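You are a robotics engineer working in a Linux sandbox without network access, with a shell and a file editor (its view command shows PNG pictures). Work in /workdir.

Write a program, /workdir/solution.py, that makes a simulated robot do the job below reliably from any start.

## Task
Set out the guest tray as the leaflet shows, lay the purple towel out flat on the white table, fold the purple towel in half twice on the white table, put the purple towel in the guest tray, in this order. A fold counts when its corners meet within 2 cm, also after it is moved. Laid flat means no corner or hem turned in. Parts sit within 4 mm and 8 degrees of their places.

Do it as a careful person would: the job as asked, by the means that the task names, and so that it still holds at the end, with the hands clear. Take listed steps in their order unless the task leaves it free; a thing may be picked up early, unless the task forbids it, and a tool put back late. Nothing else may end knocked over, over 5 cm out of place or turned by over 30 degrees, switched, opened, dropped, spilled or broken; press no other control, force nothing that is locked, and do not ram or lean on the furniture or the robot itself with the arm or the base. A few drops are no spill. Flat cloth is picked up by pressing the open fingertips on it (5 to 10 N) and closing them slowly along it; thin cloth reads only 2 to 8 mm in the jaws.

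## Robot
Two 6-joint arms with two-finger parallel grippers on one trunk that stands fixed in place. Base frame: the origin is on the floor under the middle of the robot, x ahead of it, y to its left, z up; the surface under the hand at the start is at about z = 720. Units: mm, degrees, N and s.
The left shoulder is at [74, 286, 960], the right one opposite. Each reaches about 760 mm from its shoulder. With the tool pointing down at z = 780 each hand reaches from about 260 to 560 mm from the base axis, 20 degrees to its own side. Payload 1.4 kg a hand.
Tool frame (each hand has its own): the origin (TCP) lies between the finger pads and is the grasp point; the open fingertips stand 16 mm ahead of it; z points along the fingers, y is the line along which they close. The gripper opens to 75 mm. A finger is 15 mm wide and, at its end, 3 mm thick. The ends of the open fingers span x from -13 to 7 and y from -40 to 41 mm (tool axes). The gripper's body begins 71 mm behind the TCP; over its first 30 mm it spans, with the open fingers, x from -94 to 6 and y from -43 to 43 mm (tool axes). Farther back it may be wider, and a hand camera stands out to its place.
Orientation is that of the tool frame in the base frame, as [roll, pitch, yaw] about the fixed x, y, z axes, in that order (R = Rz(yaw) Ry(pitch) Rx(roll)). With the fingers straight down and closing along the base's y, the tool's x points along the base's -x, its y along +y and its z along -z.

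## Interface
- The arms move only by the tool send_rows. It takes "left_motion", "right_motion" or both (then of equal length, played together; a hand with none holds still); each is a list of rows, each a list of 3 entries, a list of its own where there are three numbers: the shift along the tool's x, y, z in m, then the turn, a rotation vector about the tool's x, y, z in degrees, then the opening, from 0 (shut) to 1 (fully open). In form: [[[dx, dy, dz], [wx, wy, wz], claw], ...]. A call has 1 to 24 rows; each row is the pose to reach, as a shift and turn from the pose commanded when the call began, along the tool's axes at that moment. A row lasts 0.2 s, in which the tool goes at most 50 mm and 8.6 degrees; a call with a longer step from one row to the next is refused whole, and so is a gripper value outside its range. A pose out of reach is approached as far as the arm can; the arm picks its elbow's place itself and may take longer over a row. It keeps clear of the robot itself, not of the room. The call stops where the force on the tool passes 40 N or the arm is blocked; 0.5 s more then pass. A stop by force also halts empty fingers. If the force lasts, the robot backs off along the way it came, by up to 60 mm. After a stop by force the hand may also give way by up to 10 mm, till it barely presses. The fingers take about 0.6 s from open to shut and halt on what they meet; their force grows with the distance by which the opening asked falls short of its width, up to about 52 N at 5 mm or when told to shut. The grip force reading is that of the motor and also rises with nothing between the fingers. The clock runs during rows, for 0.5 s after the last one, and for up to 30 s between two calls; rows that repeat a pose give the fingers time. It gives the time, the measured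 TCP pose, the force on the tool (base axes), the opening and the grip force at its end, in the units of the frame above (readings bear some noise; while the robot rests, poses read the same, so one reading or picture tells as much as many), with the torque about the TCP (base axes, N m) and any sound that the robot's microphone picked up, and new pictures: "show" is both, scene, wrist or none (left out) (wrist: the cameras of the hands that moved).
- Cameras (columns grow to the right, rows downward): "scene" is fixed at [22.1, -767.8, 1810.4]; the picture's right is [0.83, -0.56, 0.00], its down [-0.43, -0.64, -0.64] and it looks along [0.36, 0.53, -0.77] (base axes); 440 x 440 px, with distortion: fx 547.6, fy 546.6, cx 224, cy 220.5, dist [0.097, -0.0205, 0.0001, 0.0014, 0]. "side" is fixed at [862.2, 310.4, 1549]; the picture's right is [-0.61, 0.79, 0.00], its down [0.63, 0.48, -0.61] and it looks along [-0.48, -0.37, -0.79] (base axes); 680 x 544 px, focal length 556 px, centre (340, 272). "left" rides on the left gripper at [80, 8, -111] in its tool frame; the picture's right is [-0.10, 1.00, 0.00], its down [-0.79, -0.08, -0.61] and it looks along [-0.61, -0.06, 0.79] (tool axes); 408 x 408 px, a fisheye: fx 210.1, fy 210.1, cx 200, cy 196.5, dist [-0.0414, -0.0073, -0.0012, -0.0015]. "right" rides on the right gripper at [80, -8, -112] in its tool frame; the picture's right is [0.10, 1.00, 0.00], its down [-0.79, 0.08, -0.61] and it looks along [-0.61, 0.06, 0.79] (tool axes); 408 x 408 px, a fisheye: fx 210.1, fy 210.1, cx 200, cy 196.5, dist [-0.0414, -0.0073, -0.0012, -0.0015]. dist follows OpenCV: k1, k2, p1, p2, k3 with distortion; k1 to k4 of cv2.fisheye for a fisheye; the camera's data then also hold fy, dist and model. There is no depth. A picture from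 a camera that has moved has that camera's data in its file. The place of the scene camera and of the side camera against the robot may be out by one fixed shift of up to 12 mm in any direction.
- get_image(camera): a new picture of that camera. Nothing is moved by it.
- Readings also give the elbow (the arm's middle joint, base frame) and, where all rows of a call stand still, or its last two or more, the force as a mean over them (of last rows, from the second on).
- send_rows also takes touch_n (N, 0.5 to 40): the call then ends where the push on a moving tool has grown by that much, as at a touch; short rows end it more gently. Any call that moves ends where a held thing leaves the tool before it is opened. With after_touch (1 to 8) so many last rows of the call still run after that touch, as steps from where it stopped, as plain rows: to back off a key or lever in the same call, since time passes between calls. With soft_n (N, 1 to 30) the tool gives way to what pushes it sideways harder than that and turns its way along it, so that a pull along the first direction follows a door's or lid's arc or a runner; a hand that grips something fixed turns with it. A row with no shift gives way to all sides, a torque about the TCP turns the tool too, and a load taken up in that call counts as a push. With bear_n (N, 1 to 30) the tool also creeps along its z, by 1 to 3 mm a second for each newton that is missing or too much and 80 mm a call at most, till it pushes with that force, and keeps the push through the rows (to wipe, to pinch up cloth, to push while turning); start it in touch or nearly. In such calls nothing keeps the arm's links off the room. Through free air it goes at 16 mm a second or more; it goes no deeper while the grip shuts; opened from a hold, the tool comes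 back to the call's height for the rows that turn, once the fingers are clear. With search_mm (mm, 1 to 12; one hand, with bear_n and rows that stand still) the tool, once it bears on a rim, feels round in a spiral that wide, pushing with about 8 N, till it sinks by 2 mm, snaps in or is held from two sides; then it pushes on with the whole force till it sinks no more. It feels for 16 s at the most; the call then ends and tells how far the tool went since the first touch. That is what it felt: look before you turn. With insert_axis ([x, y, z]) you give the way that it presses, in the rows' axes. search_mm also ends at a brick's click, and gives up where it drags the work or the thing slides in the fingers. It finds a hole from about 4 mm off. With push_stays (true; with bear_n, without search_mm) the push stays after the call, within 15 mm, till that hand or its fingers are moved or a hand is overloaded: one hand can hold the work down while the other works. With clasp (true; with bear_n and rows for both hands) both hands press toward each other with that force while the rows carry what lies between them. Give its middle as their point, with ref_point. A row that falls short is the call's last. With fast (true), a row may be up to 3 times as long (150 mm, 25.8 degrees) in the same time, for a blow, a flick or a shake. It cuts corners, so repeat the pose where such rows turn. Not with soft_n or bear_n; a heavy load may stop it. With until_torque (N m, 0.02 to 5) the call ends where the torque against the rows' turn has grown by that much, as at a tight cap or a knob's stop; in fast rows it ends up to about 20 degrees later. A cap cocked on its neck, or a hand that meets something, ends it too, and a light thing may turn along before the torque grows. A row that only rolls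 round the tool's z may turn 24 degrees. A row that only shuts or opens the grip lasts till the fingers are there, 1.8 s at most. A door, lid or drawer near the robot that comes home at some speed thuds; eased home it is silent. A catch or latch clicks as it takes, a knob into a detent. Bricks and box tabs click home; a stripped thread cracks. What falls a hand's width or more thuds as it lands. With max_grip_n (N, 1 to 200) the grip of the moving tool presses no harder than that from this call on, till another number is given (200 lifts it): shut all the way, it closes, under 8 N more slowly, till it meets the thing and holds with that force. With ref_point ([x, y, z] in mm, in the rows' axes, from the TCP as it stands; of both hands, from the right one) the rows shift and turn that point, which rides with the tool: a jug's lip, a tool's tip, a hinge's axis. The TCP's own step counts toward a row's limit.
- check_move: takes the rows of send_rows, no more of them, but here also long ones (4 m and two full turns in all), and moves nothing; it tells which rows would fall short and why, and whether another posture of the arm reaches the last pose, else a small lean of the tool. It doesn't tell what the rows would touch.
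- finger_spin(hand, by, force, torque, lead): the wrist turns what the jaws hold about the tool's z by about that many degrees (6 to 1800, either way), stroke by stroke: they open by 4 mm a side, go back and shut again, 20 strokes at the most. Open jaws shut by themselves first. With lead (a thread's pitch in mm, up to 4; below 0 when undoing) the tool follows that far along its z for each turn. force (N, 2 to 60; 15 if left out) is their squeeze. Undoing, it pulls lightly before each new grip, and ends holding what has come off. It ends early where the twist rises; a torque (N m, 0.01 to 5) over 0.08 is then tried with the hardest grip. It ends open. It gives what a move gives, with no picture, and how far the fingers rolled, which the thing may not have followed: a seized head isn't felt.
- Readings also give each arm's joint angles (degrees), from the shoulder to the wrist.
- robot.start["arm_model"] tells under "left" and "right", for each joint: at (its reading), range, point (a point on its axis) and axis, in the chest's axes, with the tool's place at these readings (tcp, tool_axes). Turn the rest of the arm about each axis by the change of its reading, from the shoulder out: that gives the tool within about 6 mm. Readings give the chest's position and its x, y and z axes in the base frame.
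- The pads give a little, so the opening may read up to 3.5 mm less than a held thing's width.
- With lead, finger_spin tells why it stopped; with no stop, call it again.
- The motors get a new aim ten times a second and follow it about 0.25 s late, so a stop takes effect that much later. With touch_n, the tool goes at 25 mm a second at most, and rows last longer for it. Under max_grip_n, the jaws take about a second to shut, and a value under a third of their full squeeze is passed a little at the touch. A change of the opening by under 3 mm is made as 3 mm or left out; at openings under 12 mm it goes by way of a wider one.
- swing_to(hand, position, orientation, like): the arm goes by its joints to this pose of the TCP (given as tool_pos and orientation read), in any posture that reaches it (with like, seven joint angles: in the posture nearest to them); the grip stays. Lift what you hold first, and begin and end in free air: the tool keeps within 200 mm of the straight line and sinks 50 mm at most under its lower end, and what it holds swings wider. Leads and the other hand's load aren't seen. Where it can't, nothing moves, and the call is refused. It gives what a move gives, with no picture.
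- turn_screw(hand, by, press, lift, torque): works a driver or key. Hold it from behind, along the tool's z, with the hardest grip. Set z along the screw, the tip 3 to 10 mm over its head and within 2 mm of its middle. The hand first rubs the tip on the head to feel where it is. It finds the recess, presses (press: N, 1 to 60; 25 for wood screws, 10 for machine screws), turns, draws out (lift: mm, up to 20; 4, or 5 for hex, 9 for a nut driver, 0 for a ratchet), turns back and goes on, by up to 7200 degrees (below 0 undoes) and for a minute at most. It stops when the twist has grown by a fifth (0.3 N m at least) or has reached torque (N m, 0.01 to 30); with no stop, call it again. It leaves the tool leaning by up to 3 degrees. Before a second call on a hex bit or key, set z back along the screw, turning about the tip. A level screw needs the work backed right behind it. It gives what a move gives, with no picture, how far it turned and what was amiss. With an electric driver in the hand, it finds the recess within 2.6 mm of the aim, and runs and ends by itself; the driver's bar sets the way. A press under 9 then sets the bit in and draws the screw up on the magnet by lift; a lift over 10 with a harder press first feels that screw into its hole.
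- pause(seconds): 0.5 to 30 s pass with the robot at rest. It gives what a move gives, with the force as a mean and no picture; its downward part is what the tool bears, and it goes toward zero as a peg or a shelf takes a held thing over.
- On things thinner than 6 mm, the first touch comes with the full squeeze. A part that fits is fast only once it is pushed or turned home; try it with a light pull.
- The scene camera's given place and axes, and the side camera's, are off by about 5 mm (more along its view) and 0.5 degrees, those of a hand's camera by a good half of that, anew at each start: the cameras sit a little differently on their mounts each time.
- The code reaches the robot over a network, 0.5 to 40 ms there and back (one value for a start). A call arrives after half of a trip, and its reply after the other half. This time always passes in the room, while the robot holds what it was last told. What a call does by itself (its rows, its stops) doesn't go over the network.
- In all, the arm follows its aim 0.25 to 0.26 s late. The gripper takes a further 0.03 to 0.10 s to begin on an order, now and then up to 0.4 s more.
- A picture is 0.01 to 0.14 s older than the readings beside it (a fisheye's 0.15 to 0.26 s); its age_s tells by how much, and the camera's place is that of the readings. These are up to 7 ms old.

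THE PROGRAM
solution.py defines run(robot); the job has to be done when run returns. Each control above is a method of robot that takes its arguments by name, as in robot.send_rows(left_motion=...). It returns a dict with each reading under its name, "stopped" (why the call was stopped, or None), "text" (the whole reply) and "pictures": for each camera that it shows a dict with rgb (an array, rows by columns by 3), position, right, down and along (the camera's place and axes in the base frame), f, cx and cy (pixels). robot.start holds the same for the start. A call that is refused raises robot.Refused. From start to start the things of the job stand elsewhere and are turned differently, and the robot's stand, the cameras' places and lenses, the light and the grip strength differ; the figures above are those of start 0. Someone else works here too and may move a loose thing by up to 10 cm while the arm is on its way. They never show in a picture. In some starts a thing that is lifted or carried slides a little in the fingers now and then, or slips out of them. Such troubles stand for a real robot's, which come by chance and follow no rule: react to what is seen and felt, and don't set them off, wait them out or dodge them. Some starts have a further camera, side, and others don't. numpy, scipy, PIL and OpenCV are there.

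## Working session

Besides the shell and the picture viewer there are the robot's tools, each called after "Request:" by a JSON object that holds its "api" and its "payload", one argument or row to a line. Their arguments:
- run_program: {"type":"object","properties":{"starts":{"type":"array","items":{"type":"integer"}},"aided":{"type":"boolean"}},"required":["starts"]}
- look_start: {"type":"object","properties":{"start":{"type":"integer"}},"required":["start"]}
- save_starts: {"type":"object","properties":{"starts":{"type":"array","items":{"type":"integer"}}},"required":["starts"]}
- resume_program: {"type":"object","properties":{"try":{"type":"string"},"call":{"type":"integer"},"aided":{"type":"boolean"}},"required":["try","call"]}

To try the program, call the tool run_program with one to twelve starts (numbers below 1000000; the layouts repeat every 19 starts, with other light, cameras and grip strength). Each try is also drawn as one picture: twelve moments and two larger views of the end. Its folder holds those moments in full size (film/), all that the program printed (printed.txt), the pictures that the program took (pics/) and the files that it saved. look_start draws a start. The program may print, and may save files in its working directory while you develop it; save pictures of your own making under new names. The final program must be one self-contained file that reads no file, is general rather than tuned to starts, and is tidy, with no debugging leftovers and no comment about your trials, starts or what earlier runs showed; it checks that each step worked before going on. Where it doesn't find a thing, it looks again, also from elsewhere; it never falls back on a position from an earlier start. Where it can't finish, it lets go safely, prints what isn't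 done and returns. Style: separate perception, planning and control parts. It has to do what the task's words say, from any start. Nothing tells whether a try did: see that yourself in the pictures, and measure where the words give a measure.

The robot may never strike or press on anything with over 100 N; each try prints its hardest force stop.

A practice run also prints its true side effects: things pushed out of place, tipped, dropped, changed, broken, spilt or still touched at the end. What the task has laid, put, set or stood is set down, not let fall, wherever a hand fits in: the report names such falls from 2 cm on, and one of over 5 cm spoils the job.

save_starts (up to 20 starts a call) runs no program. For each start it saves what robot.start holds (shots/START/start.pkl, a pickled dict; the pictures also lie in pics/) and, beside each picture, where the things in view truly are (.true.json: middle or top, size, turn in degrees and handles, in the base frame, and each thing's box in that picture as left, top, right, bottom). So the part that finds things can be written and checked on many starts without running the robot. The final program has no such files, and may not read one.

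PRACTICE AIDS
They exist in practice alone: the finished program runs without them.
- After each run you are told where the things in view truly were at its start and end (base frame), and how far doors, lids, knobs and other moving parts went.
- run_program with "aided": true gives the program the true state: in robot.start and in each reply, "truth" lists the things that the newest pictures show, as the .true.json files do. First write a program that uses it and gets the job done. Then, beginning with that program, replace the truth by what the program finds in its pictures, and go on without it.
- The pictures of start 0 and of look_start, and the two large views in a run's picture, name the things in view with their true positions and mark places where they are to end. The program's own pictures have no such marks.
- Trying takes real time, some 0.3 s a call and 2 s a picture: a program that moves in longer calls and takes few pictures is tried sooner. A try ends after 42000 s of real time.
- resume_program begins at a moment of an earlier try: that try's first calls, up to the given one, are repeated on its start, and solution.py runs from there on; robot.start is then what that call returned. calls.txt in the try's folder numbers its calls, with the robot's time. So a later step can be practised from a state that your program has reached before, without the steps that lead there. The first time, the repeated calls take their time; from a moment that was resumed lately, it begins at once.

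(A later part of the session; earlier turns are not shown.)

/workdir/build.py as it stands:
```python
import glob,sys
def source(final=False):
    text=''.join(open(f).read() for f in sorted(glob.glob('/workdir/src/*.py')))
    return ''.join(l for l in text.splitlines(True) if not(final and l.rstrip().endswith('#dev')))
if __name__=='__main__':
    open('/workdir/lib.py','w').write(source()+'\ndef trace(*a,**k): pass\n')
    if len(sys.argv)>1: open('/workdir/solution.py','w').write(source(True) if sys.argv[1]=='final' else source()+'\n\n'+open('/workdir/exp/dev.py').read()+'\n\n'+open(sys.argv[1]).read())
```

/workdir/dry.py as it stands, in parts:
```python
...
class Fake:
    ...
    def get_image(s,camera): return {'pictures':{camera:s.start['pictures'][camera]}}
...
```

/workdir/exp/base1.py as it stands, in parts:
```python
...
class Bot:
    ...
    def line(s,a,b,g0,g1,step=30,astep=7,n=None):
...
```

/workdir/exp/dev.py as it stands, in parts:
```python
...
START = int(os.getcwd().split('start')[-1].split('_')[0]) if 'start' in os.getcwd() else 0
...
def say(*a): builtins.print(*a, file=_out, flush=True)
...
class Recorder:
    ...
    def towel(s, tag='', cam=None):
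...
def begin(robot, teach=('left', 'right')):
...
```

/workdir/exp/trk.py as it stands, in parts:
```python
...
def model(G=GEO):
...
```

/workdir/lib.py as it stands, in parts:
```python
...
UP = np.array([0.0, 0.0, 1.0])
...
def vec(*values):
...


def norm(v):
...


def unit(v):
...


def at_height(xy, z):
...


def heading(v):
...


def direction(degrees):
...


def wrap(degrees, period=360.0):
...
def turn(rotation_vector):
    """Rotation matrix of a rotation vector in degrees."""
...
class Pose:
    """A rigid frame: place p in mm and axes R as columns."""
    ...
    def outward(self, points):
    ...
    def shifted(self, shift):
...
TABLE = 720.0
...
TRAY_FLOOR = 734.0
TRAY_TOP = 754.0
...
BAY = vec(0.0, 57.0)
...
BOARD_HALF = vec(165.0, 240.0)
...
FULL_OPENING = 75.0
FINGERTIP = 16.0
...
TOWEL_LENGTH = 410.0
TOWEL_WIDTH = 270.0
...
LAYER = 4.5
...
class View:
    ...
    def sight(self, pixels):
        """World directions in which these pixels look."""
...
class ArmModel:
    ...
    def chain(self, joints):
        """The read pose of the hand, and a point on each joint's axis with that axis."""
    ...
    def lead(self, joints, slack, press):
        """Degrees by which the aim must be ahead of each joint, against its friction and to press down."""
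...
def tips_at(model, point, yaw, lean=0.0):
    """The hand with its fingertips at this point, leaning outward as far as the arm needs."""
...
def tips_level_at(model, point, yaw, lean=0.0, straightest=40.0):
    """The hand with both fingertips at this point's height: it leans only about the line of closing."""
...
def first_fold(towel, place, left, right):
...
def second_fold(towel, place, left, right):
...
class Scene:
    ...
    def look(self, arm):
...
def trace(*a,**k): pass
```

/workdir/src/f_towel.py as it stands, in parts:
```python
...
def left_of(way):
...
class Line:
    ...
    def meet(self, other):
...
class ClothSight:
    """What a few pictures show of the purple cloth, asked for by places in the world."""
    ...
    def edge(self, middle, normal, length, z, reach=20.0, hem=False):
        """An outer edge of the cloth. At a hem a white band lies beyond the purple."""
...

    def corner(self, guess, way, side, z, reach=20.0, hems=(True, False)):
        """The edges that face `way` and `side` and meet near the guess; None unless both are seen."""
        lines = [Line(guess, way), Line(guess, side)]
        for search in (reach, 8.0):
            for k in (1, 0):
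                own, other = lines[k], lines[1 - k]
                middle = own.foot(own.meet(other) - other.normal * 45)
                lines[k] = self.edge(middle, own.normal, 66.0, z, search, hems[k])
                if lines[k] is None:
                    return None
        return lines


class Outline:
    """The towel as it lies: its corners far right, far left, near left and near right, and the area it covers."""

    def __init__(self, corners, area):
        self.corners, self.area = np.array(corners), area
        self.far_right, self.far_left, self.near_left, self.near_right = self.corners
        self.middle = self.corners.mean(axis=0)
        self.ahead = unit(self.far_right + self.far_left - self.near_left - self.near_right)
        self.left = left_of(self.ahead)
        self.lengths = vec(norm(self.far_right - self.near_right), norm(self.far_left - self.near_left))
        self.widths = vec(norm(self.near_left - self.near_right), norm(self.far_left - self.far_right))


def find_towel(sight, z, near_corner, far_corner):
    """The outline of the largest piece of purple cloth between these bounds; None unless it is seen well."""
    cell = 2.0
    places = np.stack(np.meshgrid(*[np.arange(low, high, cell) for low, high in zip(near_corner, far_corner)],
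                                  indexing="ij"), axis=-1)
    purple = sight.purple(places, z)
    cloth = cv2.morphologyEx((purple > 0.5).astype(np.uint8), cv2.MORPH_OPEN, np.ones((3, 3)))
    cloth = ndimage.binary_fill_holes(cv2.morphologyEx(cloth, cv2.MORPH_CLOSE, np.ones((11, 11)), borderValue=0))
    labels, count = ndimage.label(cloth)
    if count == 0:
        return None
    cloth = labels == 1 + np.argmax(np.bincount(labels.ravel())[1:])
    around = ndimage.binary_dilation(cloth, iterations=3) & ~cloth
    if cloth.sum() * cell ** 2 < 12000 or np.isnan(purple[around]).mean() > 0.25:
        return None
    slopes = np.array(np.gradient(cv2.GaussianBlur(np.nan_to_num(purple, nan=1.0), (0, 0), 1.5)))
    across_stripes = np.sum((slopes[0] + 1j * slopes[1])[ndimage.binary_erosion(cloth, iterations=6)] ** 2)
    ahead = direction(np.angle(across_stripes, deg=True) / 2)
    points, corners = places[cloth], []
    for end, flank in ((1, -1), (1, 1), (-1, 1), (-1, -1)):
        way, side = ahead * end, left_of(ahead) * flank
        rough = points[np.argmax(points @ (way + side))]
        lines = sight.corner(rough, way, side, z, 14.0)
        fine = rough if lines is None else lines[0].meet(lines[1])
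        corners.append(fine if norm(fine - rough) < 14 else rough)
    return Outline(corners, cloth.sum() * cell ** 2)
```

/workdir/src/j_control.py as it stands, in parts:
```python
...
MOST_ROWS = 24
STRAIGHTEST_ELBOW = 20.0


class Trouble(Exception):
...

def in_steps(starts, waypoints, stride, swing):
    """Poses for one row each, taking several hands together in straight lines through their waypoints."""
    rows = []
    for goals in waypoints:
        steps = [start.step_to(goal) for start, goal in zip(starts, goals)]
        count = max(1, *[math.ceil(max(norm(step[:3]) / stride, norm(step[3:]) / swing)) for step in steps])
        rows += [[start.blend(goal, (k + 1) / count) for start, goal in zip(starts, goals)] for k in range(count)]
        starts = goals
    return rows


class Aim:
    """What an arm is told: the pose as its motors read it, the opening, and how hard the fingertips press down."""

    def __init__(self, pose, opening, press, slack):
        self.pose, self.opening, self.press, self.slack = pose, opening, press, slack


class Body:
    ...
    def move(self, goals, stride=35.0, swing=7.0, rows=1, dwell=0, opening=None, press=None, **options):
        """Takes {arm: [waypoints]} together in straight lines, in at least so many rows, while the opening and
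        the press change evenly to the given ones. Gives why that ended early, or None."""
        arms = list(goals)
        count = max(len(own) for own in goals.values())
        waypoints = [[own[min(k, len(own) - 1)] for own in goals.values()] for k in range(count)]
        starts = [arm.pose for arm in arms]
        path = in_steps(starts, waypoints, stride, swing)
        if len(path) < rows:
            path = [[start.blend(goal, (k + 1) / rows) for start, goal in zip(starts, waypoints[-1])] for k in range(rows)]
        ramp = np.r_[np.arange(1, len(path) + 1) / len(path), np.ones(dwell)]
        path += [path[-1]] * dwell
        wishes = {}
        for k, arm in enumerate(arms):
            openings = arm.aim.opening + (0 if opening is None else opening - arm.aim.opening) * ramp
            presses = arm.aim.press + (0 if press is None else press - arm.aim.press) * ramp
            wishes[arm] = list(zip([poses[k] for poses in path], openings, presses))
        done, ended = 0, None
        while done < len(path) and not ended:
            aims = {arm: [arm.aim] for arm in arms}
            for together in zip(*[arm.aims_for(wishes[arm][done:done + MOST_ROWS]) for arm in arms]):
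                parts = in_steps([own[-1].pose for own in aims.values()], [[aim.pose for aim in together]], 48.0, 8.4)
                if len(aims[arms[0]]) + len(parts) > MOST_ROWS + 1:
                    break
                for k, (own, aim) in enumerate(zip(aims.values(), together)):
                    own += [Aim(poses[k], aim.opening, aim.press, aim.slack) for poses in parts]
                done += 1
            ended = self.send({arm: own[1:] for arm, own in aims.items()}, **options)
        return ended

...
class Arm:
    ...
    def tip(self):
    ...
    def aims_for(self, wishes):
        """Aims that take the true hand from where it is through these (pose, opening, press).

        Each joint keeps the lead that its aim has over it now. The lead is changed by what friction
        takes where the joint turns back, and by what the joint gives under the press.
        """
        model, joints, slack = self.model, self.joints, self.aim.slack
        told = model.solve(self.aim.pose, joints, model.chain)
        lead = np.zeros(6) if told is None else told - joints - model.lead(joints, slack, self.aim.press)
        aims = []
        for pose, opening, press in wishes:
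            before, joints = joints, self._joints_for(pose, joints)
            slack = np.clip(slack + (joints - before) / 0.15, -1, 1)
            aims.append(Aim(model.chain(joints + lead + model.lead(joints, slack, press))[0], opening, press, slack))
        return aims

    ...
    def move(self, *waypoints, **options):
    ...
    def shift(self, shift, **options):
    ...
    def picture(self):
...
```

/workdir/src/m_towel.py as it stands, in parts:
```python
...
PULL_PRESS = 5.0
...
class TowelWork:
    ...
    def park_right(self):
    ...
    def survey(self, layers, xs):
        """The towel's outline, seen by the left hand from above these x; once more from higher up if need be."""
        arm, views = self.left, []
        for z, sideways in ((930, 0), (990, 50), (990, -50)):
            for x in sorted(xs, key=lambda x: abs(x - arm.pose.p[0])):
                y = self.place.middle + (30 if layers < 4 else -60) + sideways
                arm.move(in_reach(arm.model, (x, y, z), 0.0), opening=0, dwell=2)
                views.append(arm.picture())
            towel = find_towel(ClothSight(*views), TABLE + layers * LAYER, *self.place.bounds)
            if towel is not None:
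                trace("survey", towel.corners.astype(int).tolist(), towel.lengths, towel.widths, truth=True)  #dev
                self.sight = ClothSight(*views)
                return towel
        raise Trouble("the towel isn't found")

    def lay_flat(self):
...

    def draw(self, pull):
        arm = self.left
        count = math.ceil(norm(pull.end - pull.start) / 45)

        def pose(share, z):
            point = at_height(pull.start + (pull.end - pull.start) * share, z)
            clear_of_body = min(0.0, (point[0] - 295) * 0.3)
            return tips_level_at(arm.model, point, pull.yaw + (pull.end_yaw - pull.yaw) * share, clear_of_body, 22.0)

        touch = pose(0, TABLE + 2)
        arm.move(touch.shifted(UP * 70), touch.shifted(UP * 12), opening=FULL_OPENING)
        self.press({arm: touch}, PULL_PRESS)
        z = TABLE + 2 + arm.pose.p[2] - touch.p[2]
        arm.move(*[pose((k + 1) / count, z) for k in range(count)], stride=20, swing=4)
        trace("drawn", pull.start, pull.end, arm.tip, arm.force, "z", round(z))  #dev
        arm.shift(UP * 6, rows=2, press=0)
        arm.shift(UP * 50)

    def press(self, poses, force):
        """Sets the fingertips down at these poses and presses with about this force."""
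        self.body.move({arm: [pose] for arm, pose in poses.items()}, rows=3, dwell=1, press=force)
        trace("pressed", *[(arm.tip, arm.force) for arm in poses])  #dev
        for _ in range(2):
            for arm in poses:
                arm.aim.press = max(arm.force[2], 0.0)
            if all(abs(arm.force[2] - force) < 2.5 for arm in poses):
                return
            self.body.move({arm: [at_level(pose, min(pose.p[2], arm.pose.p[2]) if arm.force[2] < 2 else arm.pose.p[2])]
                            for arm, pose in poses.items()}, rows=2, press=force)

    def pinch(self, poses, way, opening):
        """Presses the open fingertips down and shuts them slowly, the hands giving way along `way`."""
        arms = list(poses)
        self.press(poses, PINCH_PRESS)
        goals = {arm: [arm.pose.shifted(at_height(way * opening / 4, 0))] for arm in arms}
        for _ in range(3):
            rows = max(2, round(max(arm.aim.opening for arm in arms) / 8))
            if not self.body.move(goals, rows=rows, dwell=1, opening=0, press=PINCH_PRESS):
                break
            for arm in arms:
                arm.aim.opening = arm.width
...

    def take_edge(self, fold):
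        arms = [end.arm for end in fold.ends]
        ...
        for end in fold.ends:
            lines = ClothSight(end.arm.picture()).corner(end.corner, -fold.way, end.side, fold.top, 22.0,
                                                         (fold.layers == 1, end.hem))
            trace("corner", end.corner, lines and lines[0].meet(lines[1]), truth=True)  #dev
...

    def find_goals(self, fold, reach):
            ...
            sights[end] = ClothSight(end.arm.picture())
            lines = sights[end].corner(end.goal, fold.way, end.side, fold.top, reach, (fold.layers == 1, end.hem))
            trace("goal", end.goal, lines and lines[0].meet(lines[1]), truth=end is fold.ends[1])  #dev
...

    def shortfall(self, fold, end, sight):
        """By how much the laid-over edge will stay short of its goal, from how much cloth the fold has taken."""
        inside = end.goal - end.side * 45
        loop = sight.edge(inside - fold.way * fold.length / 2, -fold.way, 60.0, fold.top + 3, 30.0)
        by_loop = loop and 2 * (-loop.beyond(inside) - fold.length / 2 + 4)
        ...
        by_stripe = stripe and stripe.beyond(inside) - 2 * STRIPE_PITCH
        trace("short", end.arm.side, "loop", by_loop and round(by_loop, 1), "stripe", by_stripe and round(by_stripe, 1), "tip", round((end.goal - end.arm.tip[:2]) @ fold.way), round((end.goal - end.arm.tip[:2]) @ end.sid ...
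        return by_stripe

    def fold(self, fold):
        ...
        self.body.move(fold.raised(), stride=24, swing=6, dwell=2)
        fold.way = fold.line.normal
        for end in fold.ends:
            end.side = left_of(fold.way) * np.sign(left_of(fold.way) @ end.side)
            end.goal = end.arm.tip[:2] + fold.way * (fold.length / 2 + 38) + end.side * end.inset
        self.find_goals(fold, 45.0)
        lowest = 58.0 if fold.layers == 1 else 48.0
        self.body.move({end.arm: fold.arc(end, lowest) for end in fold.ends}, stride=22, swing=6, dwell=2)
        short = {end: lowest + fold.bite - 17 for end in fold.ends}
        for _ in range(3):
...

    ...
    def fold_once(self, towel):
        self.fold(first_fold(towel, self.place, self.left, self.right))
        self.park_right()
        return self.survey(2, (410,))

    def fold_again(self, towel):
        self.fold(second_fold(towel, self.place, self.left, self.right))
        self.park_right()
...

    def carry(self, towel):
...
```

View /workdir/tmp/a.png

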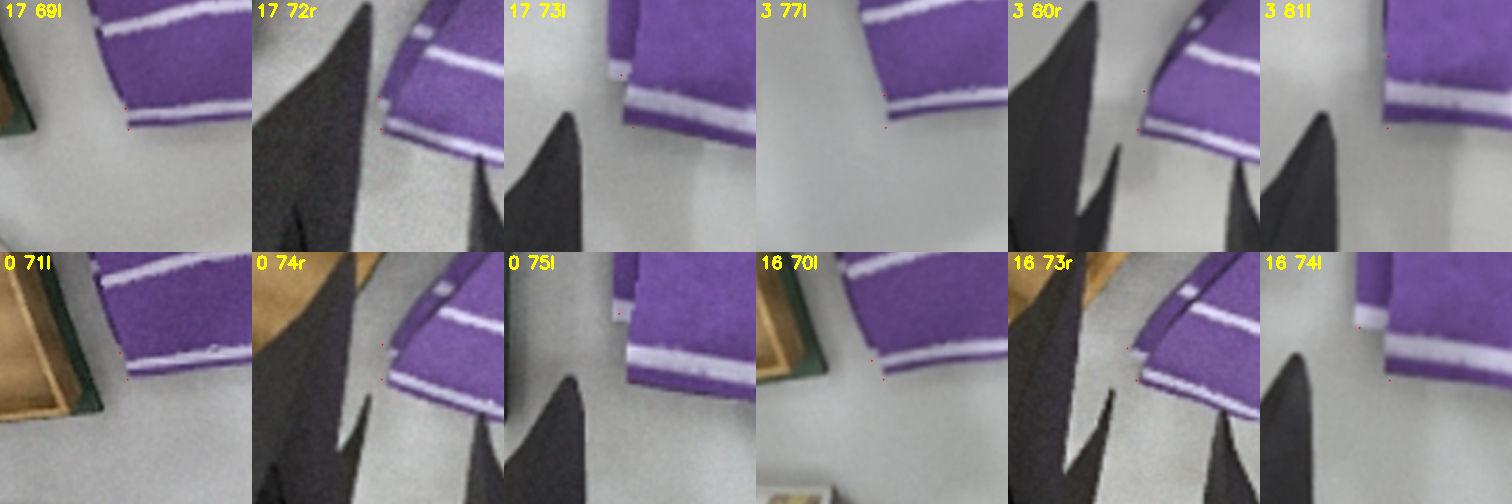

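```bash
cd /workdir && python - <<'E'
def sub(f,*pairs):
    s=open(f).read()
    for a,b in pairs:
        assert s.count(a)==1,(f,a,s.count(a))
        s=s.replace(a,b)
    open(f,'w').write(s)
sub('src/j_control.py',
("STRAIGHTEST_ELBOW = 20.0\n","STRAIGHTEST_ELBOW = 20.0\nJOINT_STEP = vec(7.5, 7.5, 7.5, 7.5, 7.5, 10.0)\n"),
("def in_steps(starts, waypoints, stride, swing):","def in_steps(starts, waypoints, stride, swing, least=1):"),
("count = max(1, *[","count = max(least, *["),
("""def __init__(self, pose, opening, press, slack):
        self.pose, self.opening, self.press, self.slack = pose, opening, press, slack""","""def __init__(self, pose, opening, press, slack, rows=1):
        self.pose, self.opening, self.press, self.slack, self.rows = pose, opening, press, slack, rows"""),
("""                parts = in_steps([own[-1].pose for own in aims.values()], [[aim.pose for aim in together]], 48.0, 8.4)
""","""                parts = in_steps([own[-1].pose for own in aims.values()], [[aim.pose for aim in together]], 48.0, 8.4,
                                 min(max(aim.rows for aim in together), 8))
"""),
("""            aims.append(Aim(model.chain(joints + lead + model.lead(joints, slack, press))[0], opening, press, slack))
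""","""            told = model.chain(joints + lead + model.lead(joints, slack, press))[0]
            aims.append(Aim(told, opening, press, slack, int(np.max(np.abs(joints - before) / JOINT_STEP) + 0.9) or 1))
"""))
sub('src/f_towel.py',
('''    """The towel as it lies: its corners far right, far left, near left and near right, and the area it covers."""

    def __init__(self, corners, area):
        self.corners, self.area = np.array(corners), area
''','''    """The towel as it lies: its corners far right, far left, near left and near right, and the area it covers.

    `hems` tells whether the stripes run along its far edge, and whether along its right one.
    """

    def __init__(self, corners, area, hems):
        self.corners, self.area, self.hems = np.array(corners), area, hems
'''),
("""    ahead = direction(np.angle(across_stripes, deg=True) / 2)
""","""    grain = np.angle(across_stripes, deg=True) / 2
    ahead, hems = direction(wrap(grain, 90.0)), (abs(grain) < 45, abs(grain) >= 45)
"""),
("lines = sight.corner(rough, way, side, z, 14.0)","lines = sight.corner(rough, way, side, z, 14.0, hems)"),
("return Outline(corners, cloth.sum() * cell ** 2)","return Outline(corners, cloth.sum() * cell ** 2, hems)"),
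("def corner(self, guess, way, side, z, reach=20.0, hems=(True, False)):","def corner(self, guess, way, side, z, reach, hems):"))
E
cat > src/i_towel_plan.py <<'E'


# =============================================================================
# Planning: the towel
# =============================================================================

AHEAD, LEFT = vec(1.0, 0.0), vec(0.0, 1.0)


def turned(way, degrees):
    return turn([0, 0, degrees])[:2, :2] @ way


class Workplace:
    """Where the towel is worked on: left of the board, clear of the robot, in reach of both hands."""

    def __init__(self, board):
        self.board_side = board.p[1] + BOARD_HALF[1]
        self.right = float(np.clip(55.0, self.board_side + 45, self.board_side + 140))
        self.middle = self.right + TOWEL_WIDTH / 2
        self.near = max(240.0, board.p[0] - BOARD_HALF[0] - 10)
        self.far = 695.0
        self.fold_line = 292.0
        self.bounds = vec(130.0, self.board_side - 120), vec(800.0, self.board_side + 520)


class Pull:
    """Fingertips pressed on the cloth at `start` draw it by `shift`, and swing it by `swing` about the pivot."""

    def __init__(self, start, yaw, shift, swing=0.0, pivot=None):
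        self.start, self.yaw, self.shift, self.swing = start, yaw, shift, swing
        self.pivot = start if pivot is None else pivot

    def pose(self, model, share, z):
        place = self.pivot + turned(self.start - self.pivot, self.swing * share) + self.shift * share
        yaw = self.yaw + self.swing * share
        clear_of_body = min(0.0, (place[0] - 295) * 0.3) * max(0.0, math.cos(math.radians(yaw)))
        return tips_level_at(model, at_height(place, z), yaw, clear_of_body, 22.0)

    def path(self, model, z):
        count = math.ceil(max(norm(self.shift) / 45, abs(self.swing) / 12))
        return [self.pose(model, (k + 1) / count, z) for k in range(count)]


def next_pull(towel, place):
    """The pull that takes the towel further toward lying flat in its place; None once it does."""
    far, near = (towel.far_right + towel.far_left) / 2, (towel.near_right + towel.near_left) / 2
    far_way = -left_of(unit(towel.far_left - towel.far_right))
    near_way = -left_of(unit(towel.near_left - towel.near_right))
    slack = TOWEL_LENGTH - towel.lengths
    misplaced = (min(towel.near_right[0], towel.near_left[0]) < 218 or towel.near_right[0] > place.near + 75
                 or abs(heading(near_way)) > 14 or not -30 < near[1] - place.middle < 45)
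    if slack.max() < 14 and not misplaced:
        return None
    room_ahead = place.far - far[0]
    if slack.min() > 40 or misplaced:
        if room_ahead > 30:
            start, way, end = far - far_way * 22, far_way, vec(place.far - 22, place.middle + 10)
        else:
            start, way, end = near + near_way * 22, near_way, vec(place.near + 10, place.middle)
        return Pull(start, heading(way), end - start, -heading(way))
    side = towel.left * (80 if slack[1] > slack[0] else -80)
    if near[0] - place.near > room_ahead:
        start, way = near + near_way * 22 + side, -towel.ahead
    else:
        start, way = far - far_way * 22 + side, towel.ahead
    return Pull(start, heading(towel.ahead), way * (slack.max() + 25))


class End:
    """One end of the edge that a fold takes over, with the corner that it has to meet."""

    def __init__(self, arm, corner, flank, lean):
        self.arm, self.corner, self.flank, self.lean = arm, corner, flank, lean
        self.goal = None


class Fold:
    """The near edge is pinched near both its ends, lifted, and laid over onto the far edge.

    One finger stands on the table and one on the cloth, `bite` from the edge. The tuck between them
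    unrolls the way the edge is carried.
    """

    def __init__(self, towel, layers, place, left, right):
        self.layers, self.hems, self.way = layers, towel.hems, towel.ahead
        self.length = TOWEL_LENGTH if layers == 1 else TOWEL_WIDTH
        self.bite, self.inset = TUNE["bite", layers], (20.0 if layers == 1 else 26.0)
        self.opening = self.bite + TUNE["outside", layers]
        self.top = TABLE + layers * LAYER
        self.free = self.length / 2 - self.bite
        self.ends = [End(right, towel.near_right, -1, 0.0 if layers == 1 else 20.0), End(left, towel.near_left, 1, 0.0)]
        self.middle = towel.middle + self.way * (place.fold_line - towel.middle[0]) / self.way[0]

    def side(self, end):
        return left_of(self.way) * end.flank

    @property
    def yaw(self):
        return heading(self.way) + 90

    def pinch_pose(self, end):
        middle = end.corner + self.way * (self.bite - self.opening / 2) - self.side(end) * self.inset
        return tips_level_at(end.arm.model, at_height(middle, TABLE + self.layers), self.yaw, end.lean)

    def raised(self):
        """Poses that lift the edge and draw the rest of the cloth till its middle is near the fold's line."""
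        span = norm(self.ends[0].arm.tip[:2] - self.ends[1].arm.tip[:2])
        poses = {}
        for end in self.ends:
            place = self.middle - self.way * 38 + self.side(end) * span / 2
            end.goal = place + self.way * (self.length / 2 + 38) + self.side(end) * self.inset
            high = tips_at(end.arm.model, at_height(place, TABLE + 1.42 * self.free - 19), self.yaw, end.lean)
            poses[end.arm] = [end.arm.pose.shifted(UP * 30), high]
        return poses

    def square_to_goals(self):
        self.way = left_of(unit(self.ends[0].goal - self.ends[1].goal))

    def pose(self, end, short, height):
        place = end.goal - self.way * short - self.side(end) * self.inset
        return tips_at(end.arm.model, at_height(place, self.top + height), self.yaw, end.lean)

    def arc(self, end, lowest):
        """Keeps the lifted cloth just slack enough that the fold doesn't roll beyond the middle."""
        heights = np.linspace(self.free, lowest, 4)
        return [self.pose(end, height + self.bite + spare, height) for height, spare in zip(heights, (22, 4, -8, -17))]


class Carry:
    """The folded towel is pinched from above near one end, hung from there and laid into the bay along its length."""

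    def __init__(self, towel, tray, model):
        self.model, self.sense = model, TUNE["sense"]
        self.opening = TUNE["opening"]
        length = towel.widths.mean()
        self.hanging = length - self.opening - TUNE["tail"]
        self.pick_way, self.pick_yaw = towel.left * self.sense, heading(towel.ahead)
        self.grip = towel.middle + self.pick_way * (self.hanging + self.opening / 2 - length / 2)
        self.way = tray.R[:2, 0] * self.sense
        self.foot = tray.outward(at_height(BAY, 0))[:2] - self.way * length / 2
        self.yaw = tray.yaw - 90

    def pinch_pose(self):
        return tips_level_at(self.model, at_height(self.grip, TABLE + 8), self.pick_yaw)

    def pose(self, along, z):
        return tips_level_at(self.model, at_height(self.foot + self.way * along, z), self.yaw, 14.0, 25.0)

    def way_over(self, start):
        height = TRAY_TOP + self.hanging + 35
        lifted = start.shifted(at_height(-self.pick_way * 0.6 * self.hanging, 0.7 * self.hanging))
        return [start.shifted(UP * 25), lifted, at_level(lifted, height + FINGERTIP), self.pose(-6, height)]

    def way_down(self):
        shares = ((0, 1.0), (0.35, 0.84), (0.7, 0.55), (0.92, 0.28))
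        return [self.pose(along * self.hanging - 6, TRAY_FLOOR + up * self.hanging) for along, up in shares] + [
            self.pose(self.hanging, TRAY_FLOOR + 16)]


def at_level(pose, z):
    return Pose(at_height(pose.p, z), pose.R)
E
python - <<'E'
s=open('/workdir/src/m_towel.py').read()
def sub(a,b):
    global s
    assert s.count(a)==1,(a,s.count(a)); s=s.replace(a,b)
a=s.index("    def draw(self, pull):");b=s.index("    def press(self")
s=s[:a]+'''    def draw(self, pull, layers=1):
        arm = self.left
        touch = pull.pose(arm.model, 0, TABLE + 2 * layers)
        arm.move(touch.shifted(UP * 70), touch.shifted(UP * 14), opening=FULL_OPENING)
        self.press({arm: touch}, PULL_PRESS)
        z = TABLE + 2 * layers + arm.pose.p[2] - touch.p[2]
        arm.move(*pull.path(arm.model, z), stride=20, swing=4, dwell=1)
        trace("drawn", pull.start, pull.shift, round(pull.swing), arm.tip, arm.force, "z", round(z))  #dev
        arm.shift(UP * 6, rows=2, press=0)
        arm.shift(UP * 50)

'''+s[b:]
sub("views.append(arm.picture())","views.append(self.scene.look(arm))")
sub('''corner(end.corner, -fold.way, end.side, fold.top, 22.0,
                                                         (fold.layers == 1, end.hem))''','''corner(end.corner, -fold.way, fold.side(end), fold.top, 22.0, fold.hems)''')
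sub("corner(end.goal, fold.way, end.side, fold.top, reach, (fold.layers == 1, end.hem))","corner(end.goal, fold.way, fold.side(end), fold.top, reach, fold.hems)")
sub("inside = end.goal - end.side * 45","inside = end.goal - fold.side(end) * 45")
sub("@ end.side), round(end.arm.tip[2])","@ fold.side(end)), round(end.arm.tip[2])")
sub("loop = sight.edge(inside - fold.way * fold.length / 2, -fold.way, 60.0, fold.top + 3, 30.0)","loop = sight.edge(inside - fold.way * fold.length / 2, -fold.way, 60.0, fold.top + 3 * fold.layers, 30.0)")
sub("        return by_stripe\n","        return by_stripe if fold.layers == 1 else by_loop and by_loop - TUNE['loop']\n")
sub('''        fold.way = fold.line.normal
        for end in fold.ends:
            end.side = left_of(fold.way) * np.sign(left_of(fold.way) @ end.side)
            end.goal = end.arm.tip[:2] + fold.way * (fold.length / 2 + 38) + end.side * end.inset
''','')
sub("short = {end: lowest + fold.bite - 17 for end in fold.ends}","short = {end: lowest + fold.bite - 17 for end in fold.ends}")
sub("self.fold(first_fold(towel, self.place, self.left, self.right))","self.fold(Fold(towel, 1, self.place, self.left, self.right))")
sub("self.fold(second_fold(towel, self.place, self.left, self.right))","self.fold(Fold(towel, 2, self.place, self.left, self.right))")
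sub("return self.survey(2, (410,))","return self.survey(2, (440,))")
sub("y = self.place.middle + (30 if layers < 4 else -60) + sideways","y = self.place.middle + (30 if layers < 2 else 0) + sideways")
sub("arm.move(touch.shifted(UP * 70), touch.shifted(UP * 14)","arm.move(touch.shifted(UP * 70), touch.shifted(UP * 14)")
sub('''            if not self.body.move(goals, rows=rows''','''            if not self.body.move(goals, rows=rows''')
open('/workdir/src/m_towel.py','w').write(s)
E
cat > exp/e13.py <<'E'
#        bite1 bite2 sense press rot
TABLEV={2:(30,40,1,4,0),3:(30,40,-1,0,1),7:(30,40,-1,4,2),9:(30,40,1,4,3),16:(30,32,1,0,0),0:(30,32,-1,4,2),5:(30,32,-1,0,3),15:(30,32,1,4,4),1:(30,40,1,0,2),12:(30,40,-1,4,4),17:(30,32,1,4,1),18:(30,40,-1,0,5)}
v=TABLEV.get(START%19,(30,40,1,4,0))
TUNE={("on",1):14,("on",2):12,("low",1):14,("low",2):14,"sweep":(22,15),('bite',1):v[0],('bite',2):v[1],('outside',1):18,('outside',2):18,'loop':10,'sense':v[2],'press':v[3],'opening':66.,'tail':10.}
def experiment(robot):
    rec,body,scene,L,R=begin(robot)
    w=TowelWork(body,scene)
    if rec.fake:
        C=[np.array(rec.truth['purple towel']['own_corners'])[:,:2]];p=w.place
        def rect(x0,x1,y0,y1): return np.array([[x1,y0],[x1,y1],[x0,y1],[x0,y0]],float)
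        seq=[C[0],rect(p.near,p.near+410,p.right,p.right+270),rect(292,497,p.right,p.right+270),rect(260,530,p.right+33,p.right+238),rect(292,427,p.right+33,p.right+238)]
        if C[0][:2,0].mean()<p.far-30: seq.insert(1,rect(p.far-240,p.far,p.right,p.right+270))
        globals()['find_towel']=lambda *a:Outline(seq.pop(0),1,(True,False))
        ClothSight.corner=ClothSight.edge=ClothSight.stripe=lambda *a:None;scene.look=lambda a:a.picture()
    say('variant',v,'yb',w.place.board_side)
    w.park_right()
    t=w.lay_flat();rec.towel('FLAT')
    t=w.fold_once(t);rec.towel('FOLD1')
    c,a,l,h=t.middle,t.ahead,t.left,heading(t.ahead);sw=-88-h;O=vec(0,0)
    if v[4]==0: w.draw(Pull(c,h+40,O,sw),2)
    if v[4]==1: w.draw(Pull(c-l*100,h+90,O,sw,c),2)
    if v[4]==4: w.draw(Pull(c-a*70,h,O,sw,c),2)
    if v[4]==5: w.draw(Pull(c+l*100,h+90,O,sw,c),2)
    if v[4]==2:
        w.draw(Pull(c-l*105,h+80,O,sw/2,c+l*80),2);l2=turned(l,sw/2);c2=c+l*80-l2*80;L.picture();rec.towel('HALF')
        w.draw(Pull(c2+l2*105,h+90+sw/2,O,sw/2,c2-l2*80),2)
    if v[4]==3:
        w.draw(Pull(c-a*75,h,O,sw/2,c+a*105),2);a2=turned(a,sw/2);c2=c+a*105-a2*105;L.picture();rec.towel('HALF')
        w.draw(Pull(c2+a2*70,h+sw/2,O,sw/2,c2-a2*105),2)
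    t=w.survey(2,(440,));rec.towel('TURNED')
    if abs(heading(t.ahead))>25 or t.hems[0] and not rec.fake: return
    t=w.fold_again(t);rec.towel('FOLD2')
    w.carry(t);rec.towel('END','left');rec.get_image(camera='right')
E
python build.py exp/e13.py && python dry.py 2 3 7 9 15 18 2>&1 | grep -E "=====|LIMIT|CRASH|END" | cut -c1-190
```

```text
===== 2
#114 t=171 w=3 TOWEL END [[618, 57, 727], [711, 312, 723], [489, 411, 725], [426, 160, 723]] sides [271 243 258 217] top 763.0 open 0.54
===== 3
#113 t=177 w=4 TOWEL END [[630, -70, 727], [698, 193, 723], [467, 269, 725], [429, 14, 723]] sides [271 243 257 217] top 763.0 open 0.54
===== 7
#120 t=181 w=4 TOWEL END [[498, 149, 727], [612, 396, 723], [398, 512, 725], [316, 268, 723]] sides [272 243 257 217] top 763.0 open 0.54
===== 9
#109 t=166 w=4 TOWEL END [[662, 192, 727], [714, 458, 723], [479, 522, 725], [456, 265, 723]] sides [271 243 258 218] top 763.0 open 0.54
===== 15
#103 t=162 w=4 TOWEL END [[658, 8, 727], [719, 272, 723], [486, 343, 725], [455, 87, 723]] sides [270 243 257 217] top 763.0 open 0.54
===== 18
#112 t=170 w=5 TOWEL END [[573, 177, 727], [598, 447, 723], [358, 486, 725], [362, 228, 723]] sides [271 243 258 217] top 763.0 open 0.53
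```

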